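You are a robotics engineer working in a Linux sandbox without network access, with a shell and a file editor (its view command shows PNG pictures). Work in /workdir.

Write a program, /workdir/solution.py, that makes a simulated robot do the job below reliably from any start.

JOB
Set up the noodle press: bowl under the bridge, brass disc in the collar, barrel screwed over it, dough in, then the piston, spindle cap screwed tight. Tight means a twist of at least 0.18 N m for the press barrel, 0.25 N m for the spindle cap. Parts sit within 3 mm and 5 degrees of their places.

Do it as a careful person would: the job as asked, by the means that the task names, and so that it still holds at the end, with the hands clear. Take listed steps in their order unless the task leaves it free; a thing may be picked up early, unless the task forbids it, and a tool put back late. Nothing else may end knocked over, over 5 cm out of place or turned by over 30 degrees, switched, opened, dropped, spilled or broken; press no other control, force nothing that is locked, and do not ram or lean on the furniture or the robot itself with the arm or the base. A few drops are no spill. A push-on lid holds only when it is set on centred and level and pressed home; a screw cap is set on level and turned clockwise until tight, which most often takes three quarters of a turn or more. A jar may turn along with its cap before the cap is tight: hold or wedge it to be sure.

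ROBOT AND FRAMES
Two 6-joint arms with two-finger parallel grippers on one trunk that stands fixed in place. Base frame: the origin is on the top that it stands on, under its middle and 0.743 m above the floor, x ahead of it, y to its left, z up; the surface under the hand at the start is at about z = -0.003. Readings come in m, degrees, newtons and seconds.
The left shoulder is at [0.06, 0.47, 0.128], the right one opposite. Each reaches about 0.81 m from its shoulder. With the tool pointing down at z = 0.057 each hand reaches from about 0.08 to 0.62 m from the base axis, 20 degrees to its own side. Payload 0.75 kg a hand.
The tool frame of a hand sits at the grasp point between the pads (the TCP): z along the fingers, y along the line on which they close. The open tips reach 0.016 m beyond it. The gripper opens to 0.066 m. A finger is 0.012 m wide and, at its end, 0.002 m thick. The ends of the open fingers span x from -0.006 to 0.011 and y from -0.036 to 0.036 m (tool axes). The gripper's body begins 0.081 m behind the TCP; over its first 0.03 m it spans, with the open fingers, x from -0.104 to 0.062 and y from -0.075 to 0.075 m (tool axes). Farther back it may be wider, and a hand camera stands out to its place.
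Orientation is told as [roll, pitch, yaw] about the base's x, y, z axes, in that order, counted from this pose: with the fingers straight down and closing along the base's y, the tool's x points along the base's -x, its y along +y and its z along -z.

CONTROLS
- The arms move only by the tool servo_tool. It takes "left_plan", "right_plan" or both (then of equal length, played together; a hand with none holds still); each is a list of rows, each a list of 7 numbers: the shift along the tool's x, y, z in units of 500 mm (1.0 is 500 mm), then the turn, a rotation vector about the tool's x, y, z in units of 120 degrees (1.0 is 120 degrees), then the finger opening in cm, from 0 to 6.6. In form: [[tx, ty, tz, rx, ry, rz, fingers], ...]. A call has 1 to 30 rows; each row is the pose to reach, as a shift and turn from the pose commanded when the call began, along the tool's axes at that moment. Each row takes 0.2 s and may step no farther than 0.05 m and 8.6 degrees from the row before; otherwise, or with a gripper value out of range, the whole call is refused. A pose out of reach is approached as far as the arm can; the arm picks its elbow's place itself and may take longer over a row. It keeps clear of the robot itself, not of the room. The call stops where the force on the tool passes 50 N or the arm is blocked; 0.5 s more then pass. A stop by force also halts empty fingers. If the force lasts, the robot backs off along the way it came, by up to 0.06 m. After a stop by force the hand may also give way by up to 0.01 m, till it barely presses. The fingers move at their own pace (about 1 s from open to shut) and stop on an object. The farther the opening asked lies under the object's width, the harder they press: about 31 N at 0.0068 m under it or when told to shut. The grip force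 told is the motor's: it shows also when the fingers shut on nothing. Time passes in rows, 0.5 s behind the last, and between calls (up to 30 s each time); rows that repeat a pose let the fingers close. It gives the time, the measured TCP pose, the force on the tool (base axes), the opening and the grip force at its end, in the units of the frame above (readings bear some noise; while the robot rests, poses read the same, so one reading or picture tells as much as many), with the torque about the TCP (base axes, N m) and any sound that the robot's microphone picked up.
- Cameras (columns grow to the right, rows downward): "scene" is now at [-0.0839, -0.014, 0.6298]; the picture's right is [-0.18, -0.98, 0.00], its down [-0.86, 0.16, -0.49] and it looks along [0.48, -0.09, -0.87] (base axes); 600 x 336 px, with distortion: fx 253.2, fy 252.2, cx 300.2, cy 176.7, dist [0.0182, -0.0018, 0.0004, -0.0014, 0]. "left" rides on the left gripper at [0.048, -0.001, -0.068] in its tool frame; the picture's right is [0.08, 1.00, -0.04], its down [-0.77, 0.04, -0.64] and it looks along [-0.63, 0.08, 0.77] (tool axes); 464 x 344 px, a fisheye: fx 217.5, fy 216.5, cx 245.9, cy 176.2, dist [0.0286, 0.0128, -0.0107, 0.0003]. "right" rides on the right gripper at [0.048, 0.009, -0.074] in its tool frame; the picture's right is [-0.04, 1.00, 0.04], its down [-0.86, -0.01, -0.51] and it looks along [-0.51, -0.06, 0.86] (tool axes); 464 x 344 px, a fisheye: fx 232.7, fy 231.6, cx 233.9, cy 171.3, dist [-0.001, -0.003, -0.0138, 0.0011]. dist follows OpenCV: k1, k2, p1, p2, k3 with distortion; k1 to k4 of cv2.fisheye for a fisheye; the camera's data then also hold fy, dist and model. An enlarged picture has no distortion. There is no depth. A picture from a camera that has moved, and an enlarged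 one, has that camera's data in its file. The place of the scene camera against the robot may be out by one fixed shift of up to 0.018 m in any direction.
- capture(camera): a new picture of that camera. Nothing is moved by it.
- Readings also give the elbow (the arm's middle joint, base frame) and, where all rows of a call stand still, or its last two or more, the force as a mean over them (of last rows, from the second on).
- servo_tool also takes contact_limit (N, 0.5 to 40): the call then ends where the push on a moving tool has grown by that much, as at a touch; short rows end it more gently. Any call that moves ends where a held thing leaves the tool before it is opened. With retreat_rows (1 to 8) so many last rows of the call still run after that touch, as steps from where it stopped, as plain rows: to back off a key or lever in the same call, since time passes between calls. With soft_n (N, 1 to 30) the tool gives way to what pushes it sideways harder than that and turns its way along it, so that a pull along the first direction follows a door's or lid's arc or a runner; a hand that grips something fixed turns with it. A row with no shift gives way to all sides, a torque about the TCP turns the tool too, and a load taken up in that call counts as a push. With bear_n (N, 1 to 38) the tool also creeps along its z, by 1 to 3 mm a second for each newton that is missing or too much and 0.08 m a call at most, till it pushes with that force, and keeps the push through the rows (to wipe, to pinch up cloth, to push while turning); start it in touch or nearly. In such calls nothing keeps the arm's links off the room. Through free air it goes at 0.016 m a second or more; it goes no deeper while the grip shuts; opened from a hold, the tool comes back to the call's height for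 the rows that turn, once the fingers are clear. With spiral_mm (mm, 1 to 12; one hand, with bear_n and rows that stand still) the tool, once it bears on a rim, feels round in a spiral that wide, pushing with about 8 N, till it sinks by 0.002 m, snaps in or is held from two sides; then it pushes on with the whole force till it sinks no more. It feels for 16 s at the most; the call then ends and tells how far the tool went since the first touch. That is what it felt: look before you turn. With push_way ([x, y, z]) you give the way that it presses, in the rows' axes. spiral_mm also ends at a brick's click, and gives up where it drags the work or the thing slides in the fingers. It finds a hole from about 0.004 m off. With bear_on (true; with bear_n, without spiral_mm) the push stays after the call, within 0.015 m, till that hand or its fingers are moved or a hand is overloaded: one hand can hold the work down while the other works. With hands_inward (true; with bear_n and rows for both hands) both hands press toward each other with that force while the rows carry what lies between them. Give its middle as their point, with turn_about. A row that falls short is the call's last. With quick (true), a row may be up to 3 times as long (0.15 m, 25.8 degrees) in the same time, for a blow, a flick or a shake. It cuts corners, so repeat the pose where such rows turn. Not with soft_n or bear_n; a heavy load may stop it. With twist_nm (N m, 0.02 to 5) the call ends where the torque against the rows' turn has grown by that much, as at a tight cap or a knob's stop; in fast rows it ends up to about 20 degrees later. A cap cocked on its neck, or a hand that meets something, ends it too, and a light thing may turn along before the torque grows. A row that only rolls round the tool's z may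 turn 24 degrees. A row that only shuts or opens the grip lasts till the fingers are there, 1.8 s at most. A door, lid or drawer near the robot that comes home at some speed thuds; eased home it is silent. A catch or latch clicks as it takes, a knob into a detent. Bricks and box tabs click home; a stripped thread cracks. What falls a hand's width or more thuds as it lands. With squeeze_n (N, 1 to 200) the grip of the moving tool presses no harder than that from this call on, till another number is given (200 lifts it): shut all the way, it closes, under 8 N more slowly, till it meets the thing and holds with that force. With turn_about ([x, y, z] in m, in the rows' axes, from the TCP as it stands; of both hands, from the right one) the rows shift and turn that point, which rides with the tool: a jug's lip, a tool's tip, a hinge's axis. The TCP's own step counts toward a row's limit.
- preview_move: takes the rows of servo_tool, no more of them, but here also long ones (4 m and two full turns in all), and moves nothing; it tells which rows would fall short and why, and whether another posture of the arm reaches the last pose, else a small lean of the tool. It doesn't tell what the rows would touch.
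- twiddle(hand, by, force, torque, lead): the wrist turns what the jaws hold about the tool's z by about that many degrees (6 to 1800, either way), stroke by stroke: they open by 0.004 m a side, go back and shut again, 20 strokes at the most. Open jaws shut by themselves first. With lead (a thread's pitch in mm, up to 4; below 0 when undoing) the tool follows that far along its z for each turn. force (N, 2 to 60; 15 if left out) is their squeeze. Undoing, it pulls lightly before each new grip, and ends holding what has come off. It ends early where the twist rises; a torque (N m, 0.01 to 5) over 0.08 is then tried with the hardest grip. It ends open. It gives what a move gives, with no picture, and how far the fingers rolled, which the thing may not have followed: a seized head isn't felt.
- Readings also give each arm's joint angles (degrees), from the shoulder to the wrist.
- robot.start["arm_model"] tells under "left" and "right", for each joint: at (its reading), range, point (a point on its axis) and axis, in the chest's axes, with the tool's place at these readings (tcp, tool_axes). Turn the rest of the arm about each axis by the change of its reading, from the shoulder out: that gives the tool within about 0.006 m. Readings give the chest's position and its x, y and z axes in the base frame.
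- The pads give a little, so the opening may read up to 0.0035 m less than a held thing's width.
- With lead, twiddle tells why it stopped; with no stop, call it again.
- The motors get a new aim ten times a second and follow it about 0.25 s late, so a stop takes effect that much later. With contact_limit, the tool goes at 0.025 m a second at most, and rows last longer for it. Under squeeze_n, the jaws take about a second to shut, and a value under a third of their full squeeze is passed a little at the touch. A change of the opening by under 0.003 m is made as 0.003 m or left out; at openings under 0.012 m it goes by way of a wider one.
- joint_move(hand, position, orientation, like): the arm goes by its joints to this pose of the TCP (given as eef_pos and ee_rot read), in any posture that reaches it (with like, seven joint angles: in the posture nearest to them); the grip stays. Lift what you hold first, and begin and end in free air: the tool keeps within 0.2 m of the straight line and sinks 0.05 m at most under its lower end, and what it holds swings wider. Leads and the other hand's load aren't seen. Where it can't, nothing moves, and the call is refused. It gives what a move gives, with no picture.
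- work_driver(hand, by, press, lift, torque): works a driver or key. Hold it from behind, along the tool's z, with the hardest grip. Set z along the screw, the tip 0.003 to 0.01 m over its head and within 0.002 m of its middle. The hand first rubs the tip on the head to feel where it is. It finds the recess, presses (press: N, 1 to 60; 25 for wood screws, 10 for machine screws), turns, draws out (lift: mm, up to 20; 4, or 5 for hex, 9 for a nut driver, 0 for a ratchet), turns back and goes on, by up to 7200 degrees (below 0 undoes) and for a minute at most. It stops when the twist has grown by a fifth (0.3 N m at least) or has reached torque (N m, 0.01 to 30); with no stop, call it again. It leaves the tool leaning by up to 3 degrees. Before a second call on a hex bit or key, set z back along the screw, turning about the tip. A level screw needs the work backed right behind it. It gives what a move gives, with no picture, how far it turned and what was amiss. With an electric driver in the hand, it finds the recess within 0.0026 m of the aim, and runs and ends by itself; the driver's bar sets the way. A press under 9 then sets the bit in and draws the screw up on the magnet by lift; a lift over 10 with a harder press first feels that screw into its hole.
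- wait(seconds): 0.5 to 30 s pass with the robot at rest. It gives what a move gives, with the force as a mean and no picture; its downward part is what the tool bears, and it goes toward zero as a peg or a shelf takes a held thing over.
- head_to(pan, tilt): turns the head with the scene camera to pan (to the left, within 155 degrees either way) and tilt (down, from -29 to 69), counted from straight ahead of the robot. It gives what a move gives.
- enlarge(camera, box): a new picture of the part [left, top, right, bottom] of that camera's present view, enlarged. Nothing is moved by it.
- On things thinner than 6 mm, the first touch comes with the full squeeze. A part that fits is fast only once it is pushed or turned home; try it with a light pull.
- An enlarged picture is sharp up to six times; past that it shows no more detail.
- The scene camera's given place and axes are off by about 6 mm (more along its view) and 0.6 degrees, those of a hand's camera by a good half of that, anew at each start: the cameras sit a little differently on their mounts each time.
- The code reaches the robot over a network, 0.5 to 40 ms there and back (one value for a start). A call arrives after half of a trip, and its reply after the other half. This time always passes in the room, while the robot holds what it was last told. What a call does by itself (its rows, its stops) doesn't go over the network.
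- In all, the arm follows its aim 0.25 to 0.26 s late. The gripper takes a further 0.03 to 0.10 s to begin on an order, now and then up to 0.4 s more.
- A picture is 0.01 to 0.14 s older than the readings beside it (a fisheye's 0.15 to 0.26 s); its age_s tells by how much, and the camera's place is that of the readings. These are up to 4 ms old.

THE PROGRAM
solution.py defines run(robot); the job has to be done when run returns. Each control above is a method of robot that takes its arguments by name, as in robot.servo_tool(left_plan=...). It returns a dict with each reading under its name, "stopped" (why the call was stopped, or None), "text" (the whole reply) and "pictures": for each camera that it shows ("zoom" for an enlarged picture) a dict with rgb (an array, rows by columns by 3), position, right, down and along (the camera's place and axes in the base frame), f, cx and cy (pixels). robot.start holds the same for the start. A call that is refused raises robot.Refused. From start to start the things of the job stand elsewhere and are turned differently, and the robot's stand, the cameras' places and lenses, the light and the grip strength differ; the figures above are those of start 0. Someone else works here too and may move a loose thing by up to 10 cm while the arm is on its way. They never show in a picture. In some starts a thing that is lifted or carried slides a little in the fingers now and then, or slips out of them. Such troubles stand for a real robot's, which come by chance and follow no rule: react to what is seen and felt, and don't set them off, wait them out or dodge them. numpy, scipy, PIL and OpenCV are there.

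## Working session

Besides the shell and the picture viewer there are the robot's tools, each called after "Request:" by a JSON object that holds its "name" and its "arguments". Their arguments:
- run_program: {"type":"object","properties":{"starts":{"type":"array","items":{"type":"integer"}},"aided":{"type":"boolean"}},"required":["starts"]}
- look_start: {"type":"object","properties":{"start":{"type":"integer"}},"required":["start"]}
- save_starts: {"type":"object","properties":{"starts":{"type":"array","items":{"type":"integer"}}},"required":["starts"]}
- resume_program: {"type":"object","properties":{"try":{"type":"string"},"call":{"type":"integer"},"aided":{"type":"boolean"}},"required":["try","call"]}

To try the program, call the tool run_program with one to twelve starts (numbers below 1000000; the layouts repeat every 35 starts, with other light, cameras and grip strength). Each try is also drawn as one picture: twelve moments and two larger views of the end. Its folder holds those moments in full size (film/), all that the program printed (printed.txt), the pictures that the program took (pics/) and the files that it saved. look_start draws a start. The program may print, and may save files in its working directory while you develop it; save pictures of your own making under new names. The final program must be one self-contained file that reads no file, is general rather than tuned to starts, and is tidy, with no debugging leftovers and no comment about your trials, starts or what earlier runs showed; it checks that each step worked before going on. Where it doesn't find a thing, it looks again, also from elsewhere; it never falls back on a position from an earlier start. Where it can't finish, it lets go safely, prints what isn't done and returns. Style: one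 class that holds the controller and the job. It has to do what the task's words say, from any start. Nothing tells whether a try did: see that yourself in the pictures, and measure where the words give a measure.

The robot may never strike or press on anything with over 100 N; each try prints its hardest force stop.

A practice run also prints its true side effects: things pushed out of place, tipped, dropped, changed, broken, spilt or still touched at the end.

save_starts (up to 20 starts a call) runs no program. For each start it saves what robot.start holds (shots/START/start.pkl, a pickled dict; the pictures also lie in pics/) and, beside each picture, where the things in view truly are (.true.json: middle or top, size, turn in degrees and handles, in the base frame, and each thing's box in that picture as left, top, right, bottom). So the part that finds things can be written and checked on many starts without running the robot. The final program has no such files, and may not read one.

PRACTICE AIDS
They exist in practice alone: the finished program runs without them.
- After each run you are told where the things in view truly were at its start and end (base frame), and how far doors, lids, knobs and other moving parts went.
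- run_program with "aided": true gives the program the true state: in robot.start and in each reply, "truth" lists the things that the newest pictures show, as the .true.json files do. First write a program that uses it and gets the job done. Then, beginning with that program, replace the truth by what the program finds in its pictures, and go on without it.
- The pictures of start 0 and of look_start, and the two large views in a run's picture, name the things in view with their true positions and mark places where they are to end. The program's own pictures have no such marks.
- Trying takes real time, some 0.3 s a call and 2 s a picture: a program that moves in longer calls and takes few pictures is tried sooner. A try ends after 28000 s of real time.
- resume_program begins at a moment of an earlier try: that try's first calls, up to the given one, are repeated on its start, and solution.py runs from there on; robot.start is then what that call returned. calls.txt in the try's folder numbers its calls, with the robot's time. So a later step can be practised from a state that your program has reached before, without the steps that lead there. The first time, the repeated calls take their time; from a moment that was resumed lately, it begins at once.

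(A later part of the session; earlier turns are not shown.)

```bash
cd /workdir && cat src/f_belief.py src/g_look.py
```

```text
# ---------------------------------------------------------------- the controller and the job

APPROACH = 55
BOARD = 9.7
WORKTOP = (660, 570)
MATCH = 0.45
SETBACKS = 14


class NoodlePress:
    """A step that does not work out raises RuntimeError; run() then makes room, looks round and takes it up again."""

    def __init__(self, robot):
        self.robot = robot
        self.random = np.random.default_rng(0)
        self.state, self.covariance, self.nodes = np.zeros(0), np.zeros((0, 0)), {}
        self.board = Record(rays=None, sides=np.zeros((1, 3)))
        self.todo = list(ORDER)
        self.missed, self.tried = [], []
        self.add('size', [2.5])
        self.add('height', [7])
        self.arms = {}
        for hand, side in SIDES.items():
            tool = tool_pose(robot.start, hand)
            joints = solve(side, inverse(SHOULDERS[hand]) @ tool)
            self.arms[hand] = Record(side=side, reading=joints, command=joints, opening=66, width=66, twist=0,
                                     load=None, taken_at=None, calibrated=False)
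            self.add(hand, [1.3, 0.7, 0.7, 3, 2, 3, *SLACK])
            self.add(hand + ' base', [5, 5, 1.5, 0.5, 0.5, 0.1], SHOULDERS[hand])
            self.add(hand + ' camera', [2.5, 2.5, 3, 0.4, 0.4, 0.4],
                     inverse(tool) @ camera_pose(robot.start['pictures'][hand]), hand)
        robot.head_to(pan=0, tilt=62)
        self.add('scene camera', [7, 7, 9, 0.5, 0.5, 0.5], camera_pose(robot.capture(camera='scene')['pictures']['scene']))

    @staticmethod
    def expect(condition, otherwise):
        if not condition:
            raise RuntimeError(otherwise)

    # ------------------------------------------------------------ belief: a Kalman filter over a tree of frames

    def add(self, name, doubts, local=np.eye(4), parent=None):
        """Starts the belief about something afresh, with these standard deviations."""
        if name not in self.nodes:
            self.nodes[name] = Record(slot=slice(len(self.state), len(self.state) + len(doubts)))
            self.state, self.covariance = np.pad(self.state, (0, len(doubts))), np.pad(self.covariance, (0, len(doubts)))
        node = self.nodes[name]
        node.local, node.parent, node.known = local, parent, True
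        self.state[node.slot] = self.covariance[node.slot] = self.covariance[:, node.slot] = 0
        self.covariance[node.slot, node.slot] = np.diag(np.square(doubts))

    def size(self):
        return 1 + self.state[0] / 100

    def top(self):
        """Height of the board."""
        return BOARD + self.state[1]

    def joints(self, hand):
        """The true joint angles: their readings, plus fixed offsets, plus a slack that changes with the posture."""
        return self.arms[hand].reading + self.state[self.nodes[hand].slot].reshape(2, 6).sum(0)

    def frame(self, name, within=None):
        if within:
            return inverse(self.frame(within)) @ self.frame(name)
        if name in SIDES:
            return self.frame(name + ' base') @ chain(SIDES[name], self.joints(name))[0]
        node = self.nodes[name]
        local = nudged(node.local, self.state[node.slot])
        return self.frame(node.parent) @ local if node.parent else local

    def posture(self, hand, tool):
        return solve(SIDES[hand], inverse(self.frame(hand + ' base')) @ tool)

    def balls(self, hand, joints, opening):
        return arm_balls(SIDES[hand], self.frame(hand + ' base'), joints, opening)

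    def slopes(self, quantity):
        """Derivative by the state of the pose that quantity() gives."""
        state, middle = self.state, quantity()
        result = np.zeros((6, len(state)))
        for i, step in enumerate(np.eye(len(state)) * 0.01):
            self.state = state + step
            moved = quantity()
            if not np.array_equal(moved, middle):
                result[:, i] = offset(moved, middle) / 0.01
        self.state = state
        return result

    def fuse(self, slopes, surprise, information):
        """Takes in a measured pose that lies by surprise off the believed one."""
        across = self.covariance @ slopes.T
        gain = across @ information @ inverse(np.eye(6) + slopes @ across @ information)
        self.state = self.state + gain @ surprise
        self.covariance -= gain @ across.T
        self.covariance = (self.covariance + self.covariance.T) / 2

    def attach(self, name, parent, move=np.eye(4)):
        """From now on the part goes with the parent, after a move in its own axes."""
        node, change = self.nodes[name], np.eye(len(self.state))
        change[node.slot] = self.slopes(lambda: self.frame(name, parent) @ move)
        self.covariance = change @ self.covariance @ change.T
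        node.local, node.parent, self.state[node.slot] = self.frame(name, parent) @ move, parent, 0

    def loosen(self, name, shifts, turns):
        """Allows that a part has moved about this much along and about its parent's axes."""
        node = self.nodes[name]
        steps = np.diag(np.r_[np.ones(3) * shifts, np.ones(3) * turns])
        if node.parent in SIDES:
            steps[3:, :3] = np.cross(np.radians(steps[3:, 3:]), self.frame(name, node.parent)[:3, 3] - 10 * Z)
        self.covariance[node.slot, node.slot] += steps.T @ steps

    def read(self, reply):
        for hand, arm in self.arms.items():
            reading = solve(arm.side, inverse(SHOULDERS[hand]) @ tool_pose(reply, hand))
            told = np.delete(reply[hand + '_joint angles'], 2)
            reading = reading if np.abs(reading - told).max() < 1 else told
            kept = np.exp(-0.005 - np.abs(reading - arm.reading).max() / 30)
            slack = slice(self.nodes[hand].slot.start + 6, self.nodes[hand].slot.stop)
            self.state[slack] *= kept
            self.covariance[slack] *= kept
            self.covariance[:, slack] *= kept
            self.covariance[slack, slack] += (1 - kept ** 2) * np.diag(np.square(SLACK))
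            arm.reading, arm.width = reading, 1000 * reply[hand + '_width']
            arm.twist = -tool_pose(reply, hand)[:3, 2] @ reply[hand + '_ft_torque']

    def parts(self, but=()):
        """The parts whose places are known."""
        return [name for name in PARTS if name in self.nodes and self.nodes[name].known and name not in but]

    def points(self, name, within=None):
        return apply(self.frame(name, within), PARTS[name].skin * self.size())

    def shape(self, name):
        hand = self.nodes[name].parent
        if name == 'dough' and hand in SIDES:
            squash, across = np.clip(1 - (self.arms[hand].width + 0.5) / self.span(name, 0), 0, 0.5), self.frame(hand, name)[:, 1]
            return puck(*DOUGH, np.eye(4) - squash * np.outer(across, across))
        return PARTS[name].shape

    def floor(self, points, margin=0):
        """Height of the board or the table under the points."""
        return self.top() - BOARD * (points[:, :2] @ self.board.sides[:, :2].T + self.board.sides[:, 2] > margin).any(1)

    # ------------------------------------------------------------ looking

    def snap(self, camera, points):
        """An enlarged picture round the points; None if they are out of view."""
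        lens = self.robot.start['pictures'][camera]
        points = apply(inverse(self.frame(camera + ' camera')), points)
        pixels = raw_pixels(lens, points)
        per_mm = lens['f'] / norm(points.mean(0))
        middle, half = (pixels.max(0) + pixels.min(0)) / 2, np.ptp(pixels, axis=0) / 2 + 8 * per_mm
        half = np.maximum(half, max(50 * per_mm, 30))
        low, high = (np.clip(middle + k * half, 0, lens['rgb'].shape[1::-1]).astype(int) for k in (-1, 1))
        if (high - low).min() < 20:
            return None
        try:
            data = self.robot.enlarge(camera=camera, box=np.r_[low, high].tolist())['pictures']['zoom']
        except self.robot.Refused:
            return None
        return picture(data['rgb'], data['f'], (data['cx'], data['cy']))

    def cover(self, eye, name, postures=None):
        """A function that tells which points the arms and the other parts hide from the eye."""
        postures = {hand: self.joints(hand) for hand in SIDES} | (postures or {})
        balls = np.vstack([self.balls(hand, postures[hand], arm.width) for hand, arm in self.arms.items()])
        others = [(other, inverse(self.frame(other)) / self.size()) for other in self.parts(but=[name])]

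        def covered(points):
            result = behind_balls(balls, points, eye, 2)
            for other, inward in others:
                ends, start = apply(inward, points), apply(inward, eye)
                near = ~result & passes_near(PARTS[other].skin, ends, start)
                if near.any():
                    result[near] = hidden(self.shape(other), ends[near], start)
            return result
        return covered

    def sighting(self, camera, name):
        """The pose in a camera's frame at which a part of nominal size would look like the real one."""
        return scaled(self.frame(name, camera + ' camera'), 1 / self.size())

    def measure(self, camera, view, name, astray):
        """Fits a part to a picture and takes that in if it matches.

        If it is in plain view and yet matches poorly, it is tried about that many mm and degrees astray.
        A part of the press strays only as the stand slides.
        """
        eye, size, guess = self.frame(camera + ' camera'), self.size(), self.sighting(camera, name)
        covered = self.cover(eye[:3, 3], name)
        view.covered = lambda points: covered(apply(eye, points * size))
        slopes = self.slopes(lambda: self.sighting(camera, name))
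        spread = slopes @ self.covariance @ slopes.T
        mover = 'stand' if self.nodes[name].parent in PARTS else name
        freedom = np.array([1, 1, 0.1, 0.2, 0.2, 1]) if mover == 'stand' else np.ones(6)
        fit = near = locate(view, self.shape(name), guess, spread, self.random)
        if astray and near.score < MATCH + 0.12 and near.share > 0.3:
            ways = np.kron(np.eye(2), eye[:3, :3].T) * freedom * astray
            far = locate(view, self.shape(name), guess, spread + ways @ ways.T, self.random)
            fit = far if far.score > near.score + 0.12 and far.share > 0.7 * near.share and far.oddness < 25 else near
        moved = fit is not near or fit.oddness > 25
        fit.good = fit.score >= MATCH + 0.08 * moved and fit.share > 0.3 * moved and (
            name not in TOLD_BY_TINT or purity(view, PARTS[name].tint, apply(fit.place, PARTS[name].skin)) > 0.45)
        if fit.good and moved:
            distance, rotation = norm(fit.surprise.reshape(2, 3), axis=1)
            self.loosen(name, 1, [2, 2, rotation if name == 'cap' else 2])
            self.loosen(mover, distance * freedom[:3], rotation * freedom[3:] * (name in (mover, 'bridge')))
        if fit.good:
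            self.fuse(slopes, fit.surprise, fit.information)
        return fit

    def look(self, camera, *names, margin=0, astray=4):
        """Measures parts in one picture; tells which of them it showed."""
        points = np.vstack([self.points(name)[::7] for name in names])
        view = self.snap(camera, points + margin * unit(points - points.mean(0)))
        return [name for name in names if view and self.measure(camera, view, name, astray).good]

    def check_bracket(self, hand):
        """Measures by the fingertips how a hand's camera sits; tells whether it could."""
        shape, guess = fingertips(self.arms[hand].width), self.frame(hand, hand + ' camera')
        view = self.snap(hand, apply(self.frame(hand), np.vstack([solid.corners for solid in shape])))
        if not view:
            return False
        view.covered = lambda points: apply(inverse(guess), points)[:, 2] < -16
        slopes = self.slopes(lambda: self.frame(hand, hand + ' camera'))
        fit = locate(view, shape, guess, slopes @ self.covariance @ slopes.T, self.random)
        self.fuse(slopes, fit.surprise, fit.information * (fit.score > MATCH))
        return fit.score > MATCH

    def vantages(self, hand, centre):
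        """Postures in which a hand's camera has a point in view, ahead of the fingertips."""
        found = []
        for bearing, dip, roll, distance in grid(range(0, 360, 20), (25, 45, 70), (0, 90, 180, 270), (110, 180, 280)):
            tool = shift(centre) @ spin(bearing * Z) @ spin((90 + dip) * Y) @ spin(roll * Z) @ shift(-25, 0, -distance)
            joints = self.posture(hand, tool)
            if leeway(joints) > 8:
                found.append(Record(joints=joints, dip=dip, distance=distance, eye=apply(tool, (50, 0, -72))))
        return found

    def calibrate(self, hand):
        """Looks at the stand from postures that differ widely, which shows how arm and camera are off."""
        room, taken, seen, checked = self.room(hand), [], 0, False
        choices = [choice.joints for choice in self.vantages(hand, self.points('stand').mean(0))
                   if choice.dip > 30 and self.clearance(hand, room, choice.joints) > 40]
        while seen < 3:
            self.expect(choices and len(taken) < seen + 3, 'the stand is not seen')
            here = self.joints(hand)
            taken.append(max(choices, key=lambda joints: -0.4 * np.abs(joints - here).max() + min(
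                [np.abs(joints - other).clip(max=80).sum() for other in taken], default=0)))
            self.travel(hand, taken[-1])
            checked = checked or self.check_bracket(hand)
            seen += len(self.look(hand, 'stand', margin=25 if seen else 55))
        self.arms[hand].calibrated = True

    def watch(self, hand, centre, *names, dip=25):
        """Takes a free hand to where its camera shows the parts well, looking down by about dip, and measures them."""
        def effort(choice):
            return choice.distance / 200 + abs(choice.dip - dip) / 60 + np.abs(choice.joints - here).max() / 150
        room, here, choices = self.room(hand), self.joints(hand), []
        for choice in sorted(self.vantages(hand, centre), key=effort):
            if len(choices) < 24 and self.clearance(hand, room, choice.joints) > 35:
                choice.blocked = sum(self.cover(choice.eye, name, {hand: choice.joints})(self.points(name)[::11]).mean()
                                     for name in names)
                choices.append(choice)
        choices.sort(key=lambda choice: effort(choice) + 3 * choice.blocked)
        self.arms[hand].opening = 66
        for _ in range(3):
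            if choices:
                self.travel(hand, choices[0].joints)
                if len(self.look(hand, *names, margin=5)) == len(names):
                    return True
                choices = [choice for choice in choices if angle(choice.eye - centre, choices[0].eye - centre) > 20]
        return False

    # ------------------------------------------------------------ finding

    def plan_view(self, camera):
        """The work top as seen straight down from a camera's place, at a pixel to the millimetre."""
        eye, top, (far, left) = self.frame(camera + ' camera'), self.top(), WORKTOP
        rgb = np.zeros((far, 2 * left, 3), np.uint8)
        flat = inverse(eye)[:3] @ [[0, -1, far], [-1, 0, left], [0, 0, top], [0, 0, 1]]
        for x, y in grid((0, far / 2), (-left, -left / 3, left / 3)):
            tile = self.snap(camera, grid((x, x + far / 2), (y, y + left * 2 / 3), [top]))
            if tile:
                warp = np.vstack([tile.focal * flat[:2] + np.outer(tile.centre, flat[2]), flat[2]])
                cv2.warpPerspective(tile.rgb, warp, rgb.shape[1::-1], rgb, cv2.INTER_LINEAR | cv2.WARP_INVERSE_MAP,
                                    cv2.BORDER_TRANSPARENT)
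        view = picture(rgb, eye[2, 3] - top, (left - eye[1, 3], far - eye[0, 3]))
        view.frame = pose(-np.c_[Y, X, Z], eye[:3, 3])
        return view

    def find_board(self, view):
        """Notes in which directions the scene camera sees the corners of the blue board."""
        _, labels, stats, _ = cv2.connectedComponentsWithStats(
            cv2.morphologyEx(np.uint8(tinted(view, BLUE)), cv2.MORPH_OPEN, np.ones((9, 9))))
        pixels = np.argwhere((stats[:, cv2.CC_STAT_AREA] > 20000)[labels] & (labels > 0))
        self.expect(len(pixels), 'the board is not seen')
        corners = cv2.boxPoints(cv2.minAreaRect(np.float32(pixels[:, ::-1]))) - view.centre
        self.board.rays = apply(inverse(self.frame('scene camera')) @ view.frame, np.c_[corners, [view.focal] * 4])

    def ground(self, name):
        """Takes in that a loose part rests on the board or on the table, unless it is unclear on which."""
        eye, points = self.frame('scene camera'), self.points(name)
        rays = self.board.rays @ eye[:3, :3].T
        self.board.sides = ConvexHull(eye[:2, 3] + rays[:, :2] / rays[:, 2:] * (self.top() - eye[2, 3])).equations
        gaps, other = (points[:, 2] - self.floor(points, margin) for margin in (12, -12))
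        foot = PARTS[name].skin[gaps < gaps.min() + 2].mean(0)
        slopes = self.slopes(lambda: shift(apply(self.frame(name), foot * self.size()) - self.top() * Z))
        gap = gaps[gaps < gaps.min() + 1].mean()
        if other.min() - gap < 2 and gap ** 2 < 9 * ((slopes @ self.covariance @ slopes.T)[2, 2] + 4):
            self.fuse(slopes, np.r_[-gap * Z, 0, 0, 0], np.diag([0, 0, 0.4, 0, 0, 0]))

    def seek(self, camera, names):
        """Searches all of the work top that a camera sees for the parts, the large ones first."""
        view = self.plan_view(camera)
        relative = inverse(self.frame(camera + ' camera')) @ view.frame
        if self.board.rays is None:
            self.find_board(view)
        for name in sorted(names, key=lambda name: -len(PARTS[name].skin)):
            free = np.ones(view.rgb.shape[:2], bool)
            for other in self.parts():
                points = apply(inverse(relative), self.points(other, camera + ' camera'))
                free &= ~(blot(view, points) & (tinted(view, PARTS[other].tint) | view.glare))
            places = [self.frame(camera + ' camera') @ relative @ scaled(place, self.size())
                      for place in search(view, PARTS[name], free, 0.12 if name == 'stand' else 0.35, self.random)]
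            for place in [place for place in places if cdist([place[:3, 3]], TRUNK[:, :3]).min() > 90][:3]:
                self.add(name, [20, 20, 20, 5, 5, 5], place)
                ray = np.r_[unit(self.sighting(camera, name)[:3, 3]), 0, 0, 0]
                self.fuse(self.slopes(lambda: self.sighting(camera, name)), np.zeros(6), (np.eye(6) - np.outer(ray, ray)) / 16)
                self.nodes[name].known = self.look(camera, name, margin=10, astray=0)
                if self.nodes[name].known:
                    self.ground(name)
                    break

    def survey(self):
        """Makes sure of the loose parts. What is not where it was is sought, if need be with the hands' cameras too."""
        def missing():
            return [name for name in PARTS if name not in self.parts()]
        for name in self.parts():
            if not self.nodes[name].parent:
                self.loosen(name, 0.5, 0.5)
                self.nodes[name].known = self.look('scene', name, margin=10, astray=0)
                if self.nodes[name].known:
                    self.ground(name)
        wanted = self.todo[0]
        if wanted in missing() and wanted in self.nodes and 'stand' not in missing():
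            if norm((self.frame(wanted) - self.seat(wanted))[:2, 3]) < 60:
                self.recheck(wanted)
        if missing():
            self.seek('scene', [name for name in missing() if self.missed.count(name) % 3 < 2])
        for waist, hand in itertools.product((55, 25), SIDES):
            if {'stand', wanted} & set(missing()):
                self.travel(hand, LOOKOUT + [waist, 0, 0, 0, 0, 0])
                self.seek(hand, missing())
                self.park(hand)
        for name in ('stand', wanted):
            self.expect(name not in missing(), f'the {name} is not found')
```

```bash
cd /workdir && cat src/h_move.py src/i_job.py
```

```text
    # ------------------------------------------------------------ moving

    def room(self, hand, but=(), partner=True):
        """What a hand has to keep clear of."""
        other = OTHER[hand]
        posture = self.joints(other) if partner else PARKED
        names = self.parts(but=[*but, self.arms[hand].load])
        return Record(tree=cKDTree(np.vstack([self.points(name) for name in names] + [TRUNK[:1, :3]])),
                      robot=np.vstack([TRUNK, self.balls(other, posture, self.arms[other].width)]))

    def clearance(self, hand, room, joints, opening=66, load=None):
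        """The least gap round an arm in a posture; load are the points of what it holds, in the tool's frame."""
        balls = self.balls(hand, joints, opening)
        if load is not None:
            load = apply(self.frame(hand + ' base') @ chain(SIDES[hand], joints)[0], load)
            balls = np.vstack([balls, np.c_[load, np.full(len(load), 3)]])
        centres = balls[:, :3]
        gaps = [room.tree.query(centres, distance_upper_bound=90)[0], centres[:, 2] - self.floor(centres, 4),
                (cdist(centres, room.robot[:, :3]) - room.robot[:, 3]).min(1) - 15]
        return (np.min(gaps, 0) - balls[:, 3]).min()

    def send(self, hand, commands, **options):
        """Asks the joints of an arm for these angles, one row each."""
        arm = self.arms[hand]
        for piece in np.array_split(commands, 1 + (len(commands) - 1) // 29):
            moves = [inverse(chain(arm.side, arm.command)[0]) @ chain(arm.side, joints)[0] for joints in piece]
            rows = [np.r_[move[:3, 3] / 500, turn_vector(move) / 120, arm.opening / 10].round(7).tolist() for move in moves]
            reply = self.robot.servo_tool(**{hand + '_plan': rows + rows[-1:]}, **options)
            self.read(reply)
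            arm.command = piece[-1]
            if reply['stopped'] or 'out of reach' in reply['text']:
                for halted in self.arms.values() if reply['stopped'] else [arm]:
                    halted.command = halted.reading
            self.expect(not reply['stopped'], reply['stopped'])
            self.expect(np.abs(arm.reading - piece[-1]).max() < 12, 'a pose was not reached')

    def lead(self, hand, path):
        """The commands that run an arm through true postures: each joint is led by its friction."""
        arm = self.arms[hand]
        commands, before = [arm.command], arm.reading
        for joints in np.array(path) - self.joints(hand) + arm.reading:
            step = np.where(np.abs(joints - before) > 0.06, joints - before, 0)
            commands.append(np.where(step != 0, joints + FRICTION * np.sign(step), commands[-1]))
            before = before + step
        return np.array(commands[1:])

    def move(self, hand, path, touching=False):
        """Runs an arm through true postures. In free air, its readings then tell anew where its command stands."""
        arm, run = self.arms[hand], np.zeros(6)
        for step in np.diff([self.joints(hand), *path], axis=0):
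            run = np.where((run * step < 0) & (np.abs(step) > 0.06), step, run + step)
        self.send(hand, self.lead(hand, path))
        if not touching:
            lead = np.clip(arm.command - arm.reading, -FRICTION, FRICTION)
            arm.command = arm.reading + np.where(np.abs(run) > 0.4, FRICTION * np.sign(run), lead)
        self.expect(not arm.load or self.holding(hand), f'the {arm.load} has slipped out')

    def steps(self, hand, postures):
        """Postures close enough together to be rows, along straight lines between the given ones."""
        path = []
        for a, b in zip(postures, postures[1:]):
            tools = [chain(SIDES[hand], joints)[0] for joints in np.linspace(a, b, 7)]
            moves = np.array([offset(*pair) for pair in zip(tools, tools[1:])]).reshape(-1, 2, 3)
            path += list(np.linspace(a, b, 2 + int(6 * (norm(moves, axis=2) / [30, 5.8]).max()))[1:])
        return path

    def travel(self, hand, goal):
        """Moves an arm to a posture through free air."""
        arm, start, room = self.arms[hand], self.joints(hand), self.room(hand)
        if np.abs(goal - start).max() < 0.5:
            return
        load = self.points(arm.load, hand)[::9] if arm.load else None

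        def gap(joints):
            return self.clearance(hand, room, joints, max(arm.width, arm.opening), load)
        ends = [(start, gap(start) - 2), (goal, gap(goal) - 2)]
        routes = [[start, goal]]
        for _ in range(150):
            bulge = self.random.uniform([-30, -50, -40, 0, -20, 0], [30, 0, 40, 0, 20, 0]) * self.random.uniform(0.2, 1)
            shares = np.sort(self.random.uniform(-0.2, 1.2, self.random.integers(1, 3)).clip(0, 1))
            routes.append([start, *((start + s * (goal - start) + bulge).clip(LOWEST, HIGHEST) for s in shares), goal])
        routes.sort(key=lambda route: norm(np.diff(route, axis=0), axis=1).sum())
        for margin, route in itertools.product((35, 15), routes):
            path = self.steps(hand, route)
            if all(gap(joints) > min(margin, *(least + 0.7 * np.abs(joints - end)[:3].max() for end, least in ends))
                   for joints in self.random.permutation(path)):
                return self.move(hand, path)
        raise RuntimeError('there is no free way')

    def reach(self, hand, tool, stride=20, touching=False):
        """Moves the tool straight to a pose."""
        start = self.frame(hand)
        move = offset(tool, start)
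        count = 1 + int(max(norm(move[:3]) / stride, norm(move[3:]) / 5))
        path = [self.posture(hand, nudged(start, move * (i + 1) / count)) for i in range(count)]
        self.move(hand, np.clip(path, LOWEST - 6, HIGHEST + 6), touching)

    def settle(self, hand, tool, spot, onward, tolerance):
        """Brings a spot of the tool exactly to where it is in a pose, from which the tool will go onward.

        The joints stick and jump, so each takes a slow run-up in the direction in which it will go on.
        """
        goal = self.posture(hand, tool)
        run_up = RUN_UP * np.where(self.posture(hand, shift(5 * onward) @ tool) > goal, 1, -1)
        for count in range(8):
            aim = goal + 0.4 * (count > 1) * (self.joints(hand) - goal)
            self.move(hand, self.steps(hand, [self.joints(hand), aim - run_up]) + list(np.linspace(aim - run_up, aim, 6)))
            miss = offset(tool @ shift(spot), self.frame(hand) @ shift(spot))
            if norm(np.r_[miss[:3] - 0.75 * onward * (miss[:3] @ onward), 0.5 * miss[3:]]) < tolerance * (1 + count / 7):
                return

    def grip(self, hand, opening, **options):
        self.arms[hand].opening = float(np.clip(opening, 0, 66))
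        self.send(hand, [self.arms[hand].command] * 2, **options)

    def park(self, hand):
        self.arms[hand].opening = 66
        if np.abs(self.joints(hand) - PARKED).max() > 5:
            self.travel(hand, PARKED)

    # ------------------------------------------------------------ planning grips

    def seat(self, name, above=0):
        return self.frame(PARTS[name].base) @ shift(0, 0, (PARTS[name].seat + above) * self.size())

    def alike(self, name, place):
        """The poses of a part that are as good as this one."""
        return [place @ scaled(symmetry, self.size()) for symmetry in PARTS[name].symmetries]

    def seated(self, name, above, aside, tilt=4):
        """Whether a part is believed to be no farther than that from its seat."""
        return any(-4 < place[2, 3] < above and norm(place[:2, 3]) < aside and angle(place[:3, 2], Z) < tilt
                   for place in self.alike(name, inverse(self.seat(name)) @ self.frame(name)))

    def aims(self, hand, place):
        """The tool poses that put the held part at a place, the one with the least turn first."""
        name, here = self.arms[hand].load, self.frame(hand)
        return sorted((goal @ self.frame(hand, name) for goal in self.alike(name, place)),
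                      key=lambda tool: norm(offset(tool, here)[3:]))

    def span(self, name, spare):
        """The opening that leaves this much to spare on either side of a part."""
        return min(66, PARTS[name].width * self.size() + 2 * spare)

    def strain(self, hand, room, tool, opening, rise, grace=0):
        """How awkward it is to work at a tool pose, to rise from it and to back off; infinite if that can't be done."""
        postures = [self.posture(hand, tool)]
        if leeway(postures[0]) < -2 * grace:
            return np.inf
        postures += [self.posture(hand, tool @ shift(0, 0, -back)) for back in (15, APPROACH)]
        postures.append(self.posture(hand, shift(0, 0, rise) @ tool))
        free = min(map(leeway, postures))
        if free < -2 * grace or np.ptp(postures, axis=0).max() > 45 + 3 * grace:
            return np.inf
        gap = min(self.clearance(hand, room, joints, opening) for joints in postures[:3])
        if gap < -3 - grace:
            return np.inf
        stretch = norm((tool - SHOULDERS[hand])[:2, 3]) / 680
        return 3 * np.exp(-gap / 2) + np.exp(-free / 8) + np.square(postures[0][[3, 5]] / 180).sum() + stretch ** 8

    def holds(self, name, place, rise=40, present=False):
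        """For each hand and lean, the easiest way to hold a part at a place."""
        best, size = {}, self.size()
        for hand in SIDES:
            room = self.room(hand, but=[] if present else [name], partner=False)
            for (lean, grip), symmetry in itertools.product(PARTS[name].grips.items(), PARTS[name].symmetries):
                grip = scaled(symmetry @ grip, size)
                cost = self.strain(hand, room, place @ grip, self.span(name, 7 if present else 4), rise)
                cost += 0.7 * self.tried.count((name, hand, lean))
                if cost < best.get((hand, lean), Record(cost=np.inf)).cost:
                    best[hand, lean] = Record(hand=hand, lean=lean, grip=grip, cost=cost)
        return best

    @staticmethod
    def leg(takes, puts):
        """The cheapest hold that serves at both ends of a carry, with its cost."""
        return min(((take.cost + puts[key].cost + (key[1] / 40) ** 2, take) for key, take in takes.items() if key in puts),
                   key=lambda item: item[0], default=(np.inf, None))

    def free_spots(self, name):
        """A few places well apart on the board where a part can stand clear of the others, the roomiest first."""
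        radius = norm(PARTS[name].skin[:, :2], axis=1).max() * self.size()
        spots = grid(range(160, 480, 15), range(-300, 301, 15), [self.top()])
        spots = spots[self.floor(spots, -min(radius, 40) - 10) == self.top()]
        gaps = self.room('left', but=[name]).tree.query(spots + 20 * Z)[0] - radius
        order, chosen = np.argsort(np.abs(spots[:, 1]) / 10 - gaps.clip(max=70)), []
        for spot in spots[order[gaps[order] > 12]]:
            if len(chosen) < 7 and all(norm(spot - other) > 70 for other in chosen):
                chosen.append(spot)
        return [shift(spot) for spot in chosen]

    def route(self, name):
        """How to take up a part, and where to stand it for a new grip if it can't go straight to its seat."""
        facts = PARTS[name]
        takes = self.holds(name, self.frame(name), present=True)
        puts = self.holds(name, self.seat(name, facts.drop), facts.entry - facts.drop + 30)
        routes = [(*self.leg(takes, puts), None)]
        if takes and routes[0][0] > 5.5:
            for spot in self.free_spots(name):
                stops = self.holds(name, spot)
                cost, hold = self.leg(takes, stops)
                routes.append((cost + self.leg(stops, puts)[0] + 2, hold, spot))
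        return min(routes, key=lambda route: route[0])

    # ------------------------------------------------------------ handling

    def holding(self, hand):
        arm = self.arms[hand]
        return 0.45 * self.span(arm.load, 0) < arm.width < self.span(arm.load, 2)

    def sight(self, hand, name, margin):
        """Makes sure with a hand's camera that a part is still where the hand is going."""
        self.loosen('stand' if self.nodes[name].parent else name, 0.7, 0.8)
        if not self.look(hand, name, margin=margin):
            self.forget(name)
            raise RuntimeError(f'the {name} is not where it was')

    def forget(self, name):
        """Has a loose part sought anew, and a part of the press within wider bounds."""
        self.loosen(name, 2, 2)
        if not self.nodes[name].parent:
            self.nodes[name].known = False
            self.missed.append(name)

    def approach(self, hand, tool, distance, tolerance):
        """Lines the open fingers up at a distance from a tool pose, and slides them forward into it."""
        self.settle(hand, tool @ shift(0, 0, -distance), 10 * Z, tool[:3, 2], tolerance)
        self.reach(hand, tool, stride=4)
        self.expect(offset(tool, self.frame(hand))[:3] @ tool[:3, 2] < 6, 'the fingers have met something')

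    def grasp(self, hand, name, grip):
        """Shuts a hand on a part, at a tool pose in the part's frame."""
        arm, mark = self.arms[hand], 'bridge' if name == 'stand' else name
        self.travel(hand, self.posture(hand, self.frame(name) @ grip @ shift(0, 0, -APPROACH)))
        self.sight(hand, mark, 20)
        for other in self.parts(but=[name]):
            if not self.nodes[other].parent and cdist(self.points(other)[::9], self.points(name)[::9]).min() < 45:
                self.look(hand, other, margin=10, astray=0)
        arm.opening = self.span(name, 7)
        self.expect(self.clearance(hand, self.room(hand), self.posture(hand, self.frame(name) @ grip), arm.opening) > -4,
                    f'there is no room to take the {name} this way')
        self.reach(hand, self.frame(name) @ grip @ shift(0, 0, -32))
        self.sight(hand, mark, 5)
        self.approach(hand, self.frame(name) @ grip, 22, 1.3)
        self.grip(hand, 0, squeeze_n=PARTS[name].squeeze)

    def pick(self, name, hold):
        hand, arm = hold.hand, self.arms[hold.hand]
        self.tried.append((name, hand, hold.lean))
        self.grasp(hand, name, hold.grip)
        self.attach(name, hand)
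        self.loosen(name, 1.5, 4)
        arm.load, arm.taken_at = name, self.frame(hand)
        self.expect(self.holding(hand), f'the {name} is not in the hand')
        self.reach(hand, shift(0, 0, 40) @ self.frame(hand), stride=10)
        self.look(hand, name, margin=10)

    def carry(self, hand, place, rise):
        """Brings the held part to rise above a place, turned as suits the arm."""
        name, room, here = self.arms[hand].load, self.room(hand, partner=False), self.joints(hand)
        rated = []
        for tool in self.aims(hand, place):
            joints = self.posture(hand, shift(rise * place[:3, 2]) @ tool)
            rated.append((self.strain(hand, room, shift(0, 0, 4) @ tool, self.span(name, 4), rise - 4, grace=2)
                          + np.abs(joints - here).max() / 200, joints))
        cost, joints = min(rated, key=lambda item: item[0])
        self.expect(cost < np.inf, f'the {name} is held awkwardly')
        self.travel(hand, joints)
        self.loosen(name, [1, 0.3, 1], [1, 3, 1])

    def lower(self, hand, place, clear, tolerance):
        """Lines the held part up at clear above a place, and sets it down there."""
        tool, up = self.aims(hand, place)[0], place[:3, 2]
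        self.settle(hand, shift(clear * up) @ tool, apply(inverse(tool), place[:3, 3]), -up, tolerance)
        self.reach(hand, shift(-2 * up) @ tool, stride=2.5, touching=True)

    def release(self, hand):
        """Lets go and backs off. Fingers that can't open give way first, or they would lift what hems them in."""
        arm = self.arms[hand]
        name, arm.load = arm.load, None
        self.attach(name, None)
        self.loosen(name, 1.5, 2)
        self.grip(hand, max(self.span(name, 4), arm.width + 6), squeeze_n=200)
        if arm.width < arm.opening - 3:
            self.grip(hand, arm.width - 4, squeeze_n=PARTS[name].squeeze)
        self.reach(hand, self.frame(hand) @ shift(0, 0, -APPROACH + 10), stride=10)

    def set_down(self, hand, spot):
        self.carry(hand, spot, 35)
        self.look(hand, self.arms[hand].load, margin=10)
        self.lower(hand, spot, 12, 3)
        self.release(hand)

    def enter(self, hand):
        """Lowers the held part into its seat, and pushes on a little if it stops short; tells whether it is in.

        If not, it is lifted clear again, in stages, since a thread that has caught would take the press along.
        """
        name, other = self.arms[hand].load, OTHER[hand]
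        facts = PARTS[name]
        self.reach(hand, self.aims(hand, self.seat(name, facts.entry + 10))[0], stride=8)
        self.loosen(name, 0.3, 0.5)
        for camera in (hand, other):
            self.look(camera, facts.base, name)
        self.lower(hand, self.seat(name, facts.drop), facts.entry - facts.drop + 5, 0.7)
        touch = self.frame(hand)
        for rise in (0, -3, 6, 14):
            if rise:
                self.reach(hand, shift(0, 0, rise) @ touch, stride=3, touching=rise < 0)
            self.jostle(name)
            if name in self.look(other, facts.base, name) and self.seated(name, facts.drop + 2.5, facts.play, 6):
                if rise > 0:
                    self.reach(hand, touch, stride=3, touching=True)
                return True
        return False

    def insert(self, hand):
        """Puts the held part in its seat, while the other hand's camera watches from the side."""
        name, other = self.arms[hand].load, OTHER[hand]
        facts = PARTS[name]
        self.carry(hand, self.seat(name, facts.drop), facts.entry - facts.drop + 30)
        self.look(hand, name, margin=10)
        self.expect(self.watch(other, self.seat(name, facts.entry)[:3, 3], facts.base, name),
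                    f'the {name} is not seen over the press')
        self.expect(any(self.enter(hand) for _ in range(6)), f'the {name} does not go in')
        self.release(hand)
        good = self.confirm(name, other, hand) or facts.twist and self.recheck(name)
        self.expect(good, f'the {name} does not sit right')

    def jostle(self, name):
        """Allows for the play that a touch takes up, in a part and in what is under it."""
        self.loosen(name, 0.4, 0.8)
        self.loosen('stand', [0.3, 0.3, 0.05], [0.1, 0.1, 0.3])
        if 'bridge' not in self.todo:
            self.loosen('bridge', [0.3, 0.3, 0.1], 0.4)

    def confirm(self, name, beside, above):
        """Checks with the cameras of two hands that a part that was let go sits in its seat."""
        facts = PARTS[name]
        self.jostle(name)
        self.look(beside, facts.base)
        sunken = facts.drop > 10
        seen = self.look(beside, name, astray=0 if sunken else 4)
        if sunken:
            stuck = self.frame(name)
            self.add(name, [1, 1, 1.5, 1.5, 1.5, 1], shift(0, 0, facts.seat * self.size()), facts.base)
            if self.watch(above, self.seat(name, facts.entry)[:3, 3], facts.base, name, dip=90):
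                seen = True
            else:
                self.add(name, [2] * 6, stuck)
        else:
            self.look(above, facts.base, astray=0)
            seen = self.look(above, name) or seen
        good = seen and self.seated(name, 2.5 + bool(facts.twist) * facts.drop, facts.play + 0.4)
        self.attach(name, facts.base if good else None)
        self.nodes[name].known = seen
        return good

    def recheck(self, name):
        """Looks afresh whether a part that was let go or lost over the press is in its seat or lies on it."""
        facts = PARTS[name]
        self.make_room()
        above, beside = sorted(SIDES, key=lambda hand: norm(self.frame('stand', hand + ' base')[:3, 3]))
        self.add(name, [3, 3, 3, 5, 5, 45], self.seat(name, facts.drop))
        for hand, dip in ((above, 45 if facts.twist else 90), (beside, 25)):
            self.watch(hand, self.seat(name, facts.entry)[:3, 3], facts.base, dip=dip)
        good = self.confirm(name, beside, above)
        self.make_room()
        return good
```

```bash
cd /workdir && cat src/j_screw.py; cat dev/mk.py; cat dev/full.py; cat dev/tail.py
```

```text
    # ------------------------------------------------------------ screwing

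    def strokes(self, hand, name):
        """For some leans, the grips, 6 degrees apart, of a hand's longest clockwise stroke on a part.

        The barrel is pinched, so a leaning hand swings round it. The cap's bar is only driven by the fingers' edges,
        so a leaning hand just rolls.
        """
        place, room, longest = self.pivot(name), self.room(hand, but=[name], partner=False), {}
        x, y, _ = -(inverse(place) @ SHOULDERS[hand])[:3, 3]
        for lean in (0, 10, 20, 30):
            tilt, run, before = spin((180 - lean) * Y), [], None
            for step in range(0, 720, 6):
                if name == 'cap':
                    grip = spin(np.degrees(np.arctan2(y, x)) * Z) @ tilt @ spin(step * Z)
                else:
                    grip = spin(-step * Z) @ tilt
                joints, back = (self.posture(hand, place @ grip @ shift(0, 0, -d)) for d in (0, 32))
                if min(leeway(joints), leeway(back)) < 0 or self.clearance(hand, room, joints) < 5:
                    run = []
                    continue
                run = run + [grip] if run and np.abs(joints - before).max() < 20 else [grip]
                before, longest[lean] = joints, max(longest.get(lean, []), run, key=len)
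        return longest

    def plan_screwing(self, name):
        """The hand and stroke that turn a part, and the grip by which the other hand holds a post of the stand."""
        strokes = [(lean / 2 - len(grips), hand, grips) for hand in SIDES for lean, grips in self.strokes(hand, name).items()]
        braces, best = [scaled(brace, self.size()) for brace in BRACES], (np.inf,)
        for effort, hand, grips in sorted(strokes, key=lambda stroke: stroke[0]):
            if effort + 1 < best[0]:
                room = self.room(OTHER[hand])
                sweep = [self.balls(hand, self.posture(hand, self.pivot(name) @ grip), 66) for grip in grips[::3]]
                room.robot = np.vstack([TRUNK, np.vstack(sweep) + [0, 0, 0, 8]])
                for brace in braces:
                    cost = effort + self.strain(OTHER[hand], room, self.frame('stand') @ brace, self.span('stand', 7), 0)
                    best = min(best, (cost, hand, grips, brace), key=lambda plan: plan[0])
        self.expect(best[0] < np.inf, f'the {name} is out of reach')
        return best[1:]

    def pivot(self, name):
        """The point at which a part is turned, with the axes of what it is screwed onto."""
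        return pose(self.seat(name)[:3, :3], apply(self.frame(name), PARTS[name].turned_at * self.size() * Z))

    def wind(self, hand, path, twist):
        """Turns along postures 1.5 degrees apart, four at a time, and one at a time once the twist rises.

        Tells how far the hand went and whether the part is tight: either it came to a hard stop,
        or the pads slide on it with more than the twist given.
        """
        arm, commands = self.arms[hand], self.lead(hand, path)
        done, felt, width = 0, np.zeros(9), arm.width
        while done < len(commands):
            self.send(hand, commands[done:done + 1])
            if arm.twist > twist + 0.32:
                return 1.5 * done, True
            felt = np.r_[felt, arm.twist / twist]
            if (felt > 0.9).sum() > 24 or arm.width < width - 2.5:
                return 1.5 * done, (felt > 1.4).sum() > 4
            done += 1 if done < 4 or max(felt[-count:].mean() for count in (1, 3, 9)) > 0.65 else 4
        return 1.5 * (done - 4), False

    def stroke(self, hand, name, grips):
        """Turns a part through the grips; tells how far it went and whether it came tight."""
        arm, pinched = self.arms[hand], name == 'barrel'

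        def first():
            bar = self.frame(name, PARTS[name].base)[:3, 0]
            return 0 if pinched else np.argmin([abs(grip[:3, 1] @ bar) for grip in grips[:30]])
        arm.opening = 66 if pinched else 26
        self.travel(hand, self.posture(hand, self.pivot(name) @ grips[first()] @ shift(0, 0, -38)))
        self.loosen(name, 0, [0, 0, 0 if pinched else 45])
        self.sight(hand, name, 5)
        pivot, grips = self.pivot(name), grips[first():]
        self.approach(hand, pivot @ grips[0], 28, 1.6)
        if pinched:
            self.grip(hand, 0, squeeze_n=200)
        path = [self.posture(hand, pivot @ shift(0, 0, -pinched * (2 + i * PITCH / 60)) @ grip)
                for i, grip in enumerate(grips)]
        path = np.vstack([np.linspace(a, b, 4, endpoint=False) for a, b in zip(path, path[1:] + path[-1:])])
        turned, tight = self.wind(hand, path, PARTS[name].twist)
        turned = turned if pinched else max(0, turned - 45)
        self.grip(hand, 66 if pinched else 44)
        self.reach(hand, self.frame(hand) @ shift(0, 0, -36), stride=10)
        self.attach(name, PARTS[name].base, spin(-turned * Z) @ shift(0, 0, -turned * PITCH / 360))
        self.loosen(name, [0, 0, 1], [0, 0, 0 if pinched else 30])
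        self.loosen('stand', [1, 1, 0.1], [0.2, 0.2, 1])
        self.jostle(name)
        self.look(hand, 'bridge', name)
        return turned, tight

    def screw(self, name):
        """Turns a part until it is tight, with the stand held, and checks that it is down on its seat."""
        facts = PARTS[name]
        hand, grips, brace = self.plan_screwing(name)
        other, total, tight = OTHER[hand], 0, False
        self.grasp(other, 'stand', brace)
        self.loosen('stand', [1.5, 1.5, 0.3], [0.3, 0.3, 1.5])
        while total < 1300 and not tight:
            self.expect(self.arms[other].width > self.span('stand', -2.5), 'the stand is not held')
            turned, tight = self.stroke(hand, name, grips)
            total += max(turned, 100)
        self.grip(other, self.span('stand', 7))
        self.reach(other, self.frame(other) @ shift(0, 0, -APPROACH), stride=10)
        self.loosen('stand', [1, 1, 0.3], [0.3, 0.3, 1])
        self.loosen(name, [0.5, 0.5, 1.5], 1)
        self.expect(self.watch(other, self.frame(name)[:3, 3], facts.base, name), f'the {name} is not seen')
        if not tight and not self.seated(name, facts.drop - 1, 4):
            self.attach(name, None)
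        self.expect(tight and self.seated(name, 1.3, 2.5), f'the {name} is not screwed down tight')

    # ------------------------------------------------------------ the job

    def advance(self):
        """Takes the next step: gets to know an arm, hands a part on, puts it in or screws it tight."""
        self.survey()
        for hand, arm in self.arms.items():
            if not arm.calibrated:
                return self.calibrate(hand)
        name = self.todo[0]
        if self.nodes[name].parent != PARTS[name].base:
            cost, hold, spot = self.route(name)
            if cost == np.inf:
                for other in self.parts(but=['stand']):
                    self.forget(other)
                raise RuntimeError(f'there is no way to take the {name}')
            self.pick(name, hold)
            if spot is not None:
                return self.set_down(hold.hand, spot)
            self.insert(hold.hand)
            if PARTS[name].twist:
                return None
        elif PARTS[name].twist:
            self.screw(name)
        return self.todo.remove(name)

    def unload(self, hand):
        """Puts what a hand holds back where it was taken, unless it is in its seat; what the hand has lost will be sought."""
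        arm, name = self.arms[hand], self.arms[hand].load
        self.grip(hand, 0)
        carried = self.holding(hand) and not self.seated(name, PARTS[name].drop + 4, 4, 8)
        if carried:
            self.reach(hand, shift(0, 0, 30) @ self.frame(hand), stride=10)
            self.park(OTHER[hand])
            self.travel(hand, self.posture(hand, shift(0, 0, 40) @ arm.taken_at))
            with contextlib.suppress(RuntimeError):
                self.reach(hand, arm.taken_at, stride=4, touching=True)
        self.nodes[name].known = carried
        self.release(hand)

    def make_room(self):
        """Empties the hands and takes them out of the way."""
        for hand, arm in self.arms.items():
            if arm.load:
                self.unload(hand)
        for hand, arm in self.arms.items():
            if self.clearance(hand, self.room(hand, partner=False), self.joints(hand), arm.width) < 8:
                self.grip(hand, arm.width + 10, squeeze_n=200)
                self.reach(hand, self.frame(hand) @ shift(0, 0, -30), stride=10)
        for hand in sorted(SIDES, key=lambda hand: -self.clearance(hand, self.room(hand, partner=False), self.joints(hand))):
            self.park(hand)

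    def run(self):
        setbacks = 0
        while setbacks < SETBACKS + 3:
            try:
                self.make_room()
                if not self.todo or setbacks >= SETBACKS:
                    break
                self.advance()
            except (RuntimeError, self.robot.Refused) as trouble:
                print('Setback:', trouble)
                setbacks += 1
        print('Not done: ' + ', '.join(self.todo) if self.todo else 'The noodle press is set up.')


def run(robot):
    NoodlePress(robot).run()
# mk.py [exp.py [checkpoint.pkl]] : builds solution.py
import sys,glob,base64,zlib
s=''.join(open(f).read() for f in sorted(glob.glob('/workdir/src/*.py')))
if len(sys.argv)>1: s+=open('/workdir/dev/tail.py').read()+open(sys.argv[1]).read()
if len(sys.argv)>2: s+='\nCK=%r\n'%base64.b64encode(zlib.compress(open(sys.argv[2],'rb').read())).decode()
compile(s,'solution.py','exec'); open('/workdir/solution.py','w').write(s); print(s.count('\n'),'lines',len(s))



import pickle,time,traceback,os
np.set_printoptions(suppress=True,precision=2,linewidth=200)
TRUE={'noodle press stand':'stand','blue-rimmed bowl':'bowl','press bridge':'bridge','brass noodle disc':'disc','rice dough roll':'dough','green piston':'piston','press barrel':'barrel','spindle cap':'cap','slotted steel disc':'steel disc'}
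def tpose(t):
    c=np.array(t['centre'])*1000; R=turn(t['yaw']*Z)
    if t['tilt']>45: R=R@turn(t['tilt']*X)
    return pose(R,c-R[:,2]*t['size'][2]*500)
class Spy:
    def __init__(s,r): s._r=r; s.start=r.start; s.Refused=r.Refused; s.n=0; s.z=-1; s.truth={}; s.last=r.start; s.t=0; s.take(r.start)
    def take(s,r):
        s.fresh=set()
        for t in r.get('truth') or []: s.truth[TRUE.get(t['name'],t['name'])]=t; s.fresh.add(TRUE.get(t['name']))
        if 'left_width' in r: s.last=r; s.t=r['time']
    def __getattr__(s,k):
        def f(**kw):
            s.n+=1
            try: r=getattr(s._r,k)(**kw)
            except s.Refused as e: LOG('REFUSED',s.n,k,e); raise
            s.z+=k=='enlarge'; s.take(r)
            if k=='servo_tool':
                x=[l for l in r['text'].split('\n') if l and not l.startswith(('time','left_','right_','chest','head','left joints','right joints','stops so far'))]
                if x: LOG('TEXT',s.n,x)
            return r
        return f
LOGF=[]; TW=[]
def LOG(*a):
    if not LOGF: LOGF.append(open('log.txt','w'))
    import re; print(re.sub(' +',' ',' '.join(map(str,a))).replace('[ ','[').replace(' ]',']'),file=LOGF[0],flush=True)
class Dev(NoodlePress):
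    def __init__(s,robot):
        s.fits=[]; s.moves=[]; s.t0=time.time(); super().__init__(Spy(robot))
    def err(s,name):
        t=s.robot.truth.get(name)
        if not t or name not in s.robot.fresh: return ''
        T=s.frame(name); c=apply(T,[0,0,PARTS[name].skin[:,2].max()/2*s.size()])
        return f"err {(c-np.array(t['centre'])*1000).round(1)} tilt {angle(T[:3,2],Z):.1f}/{t['tilt']}"
    def measure(s,camera,view,name,*a,**k):
        g=s.sighting(camera,name); shape=s.shape(name)
        sl=s.slopes(lambda:s.sighting(camera,name)); sp=sl@s.covariance@sl.T
        snap=pickle.dumps({k:getattr(s,k) for k in('state','nodes','arms','board')})
        f=super().measure(camera,view,name,*a,**k)
        LOG(f'  {s.robot.n} look {camera} {name} {"sc" if f.good else "BAD"} {f.score:.2f} sh {f.share:.2f} odd {f.oddness:.0f}',f.surprise.round(1),s.err(name))
        s.fits.append(dict(n=s.robot.n,z=s.robot.z,camera=camera,name=name,guess=g,spread=sp,fit=vars(f),focal=view.focal,centre=view.centre,snap=snap,parent=s.nodes[name].parent,truth=s.robot.truth.get(name) if name in s.robot.fresh else None,px=trace(view,shape,f.place).pixels.astype(np.float32)))
        return f
    def move(s,hand,path,touching=False):
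        a=s.arms[hand]; q0=a.reading; want=path[-1]-s.joints(hand)+a.reading; c0=a.command
        try: super().move(hand,path,touching)
        finally:
            e=offset(chain(a.side,a.reading)[0],chain(a.side,want)[0]); m=offset(chain(a.side,want)[0],chain(a.side,q0)[0])
            LOG(f'  {s.robot.n} move {hand} n{len(path)} t{s.robot.t}',m[:3].round(),'miss',e.round(1),'F',np.round(s.robot.last[hand+'_contact_force']),'w',round(a.width,1))
            s.moves.append(dict(h=hand,q0=q0,want=want,q=a.reading,c0=c0,c=a.command,n=len(path),touching=touching,load=a.load,F=s.robot.last[hand+'_contact_force'],M=s.robot.last[hand+'_ft_torque'],call=s.robot.n))
    def send(s,hand,*a,**k):
        super().send(hand,*a,**k); TW.append(round(100*s.arms[hand].twist))
    def wind(s,hand,*a):
        TW.clear(); o=OTHER[hand]; p=s.frame(o)
        try: return super().wind(hand,*a)
        finally: LOG(f'= {s.robot.n} wind n{len(TW)} med{np.median(TW or [0]):.0f} max{max(TW or [0])}',*TW[-14 if max(TW or [0])>14 else -1:],'| F',np.round(s.robot.last[hand+'_contact_force']),'brace',offset(s.frame(o),p)[:3].round())
    def settle(s,hand,tool,spot,onward,*a,**k):
        n=s.robot.n; r=super().settle(hand,tool,spot,onward,*a,**k); LOG(f'  {s.robot.n} settled in {s.robot.n-n}',offset(s.frame(hand)@shift(spot),tool@shift(spot)).round(1)); return r
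    def grip(s,hand,opening,**k):
        r=super().grip(hand,opening,**k); LOG(f'  {s.robot.n} grip {hand} {opening:.1f} -> {s.arms[hand].width:.1f}',s.robot.last[hand+'_grip_force']); return r
    def seated(s,name,*a,**k):
        r=super().seated(name,*a,**k); p=inverse(s.seat(name))@s.frame(name); LOG(f'= {s.robot.n} seated {name} {r}',p[:3,3].round(1),round(angle(p[:3,2],Z),1)); return r
    def route(s,name,*a,**k):
        r=super().route(name,*a,**k); LOG(f'= route {name} cost {r[0]:.1f}',r[1] and (r[1].hand,round(180-angle(r[1].grip[:3,2],Z))),None if r[2] is None else r[2][:3,3]); return r
    def seek(s,camera,names):
        super().seek(camera,names); LOG(f'= {s.robot.n} seek {camera}',[(n,s.frame(n)[:3,3].round().tolist(),round(angle(s.frame(n)[:3,2],Z))) if n in s.parts() else (n,None) for n in names])
    def check_bracket(s,hand):
        r=super().check_bracket(hand); LOG(f'= {s.robot.n} bracket {hand} {r}',s.state[s.nodes[hand+' camera'].slot].round(1)); return r
    def calibrate(s,hand):
        super().calibrate(hand); LOG(f'= {s.robot.n} calibrated {hand}',*[s.state[s.nodes[hand+k].slot][:6].round(1) for k in('',' base',' camera')])
    def plan_screwing(s,name):
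        r=super().plan_screwing(name); LOG(f'= {s.robot.n} screwing {name}',r[0],len(r[1]),round(180-angle(r[1][0][:3,2],Z)),r[2] is not None and (round(180-angle(r[2][:3,2],Z)),r[2][2,0]>0)); return r
    def stroke(s,hand,name,grips):
        r=super().stroke(hand,name,grips); LOG(f'= {s.robot.n} stroke',*r,(inverse(s.seat(name))@s.frame(name))[:3,3].round(1)); return r
    def guarded(s,f):
        try: return f()
        except RuntimeError as e: LOG(f'== {s.robot.n} t{s.robot.t} SETBACK',str(e)[:90].split(';')[0],*dict.fromkeys([x.name for x in traceback.extract_tb(e.__traceback__)][2:])); raise
    def make_room(s): return s.guarded(super().make_room)
    def advance(s):
        s.checkpoint(s.todo[0]); return s.guarded(super().advance)
    def note(s,*a): LOG(f'== {s.robot.n} t{s.robot.t} real{time.time()-s.t0:.0f} cpu{time.process_time():.0f} top{s.top():.1f} size{s.size():.3f}',*a)
    def checkpoint(s,tag):
        s.note('checkpoint',tag); pickle.dump(({k:v for k,v in vars(s).items() if k not in('robot','fits','moves','t0')},{c:{k:(v if k!='rgb' else v.shape) for k,v in p.items()} for c,p in s.robot.start['pictures'].items()},s.robot.n),open(f'ck_{s.robot.n}_{tag}.pkl','wb'))
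    def save(s): pickle.dump(s.fits,open('fits.pkl','wb')); pickle.dump(s.moves,open('moves.pkl','wb'))
def tr(s,*names):
    s.robot.capture(camera='scene'); LOG('   truth',[(n,(np.array(s.robot.truth[n]['centre'])*1000).round().tolist(),s.robot.truth[n]['yaw'],s.robot.truth[n]['tilt']) for n in names if n in s.robot.fresh])
def restore(robot):
    import base64,zlib
    d,p,n=pickle.loads(zlib.decompress(base64.b64decode(CK))); s=Dev.__new__(Dev); vars(s).update(d); s.fits=[]; s.moves=[]; s.t0=time.time()
    for v in p.values(): v['rgb']=np.zeros(v['rgb'],np.uint8)
    s.robot=Spy(robot); s.robot.n=n; s.robot.start={**robot.start,'pictures':p}; return s
def main(s): s.run()
def run(robot):
    s=restore(robot) if 'CK' in globals() else Dev(robot)
    try: main(s)
    except Exception: LOG(traceback.format_exc()); print(traceback.format_exc()[-600:])
    s.note('end',s.todo); s.save()
```

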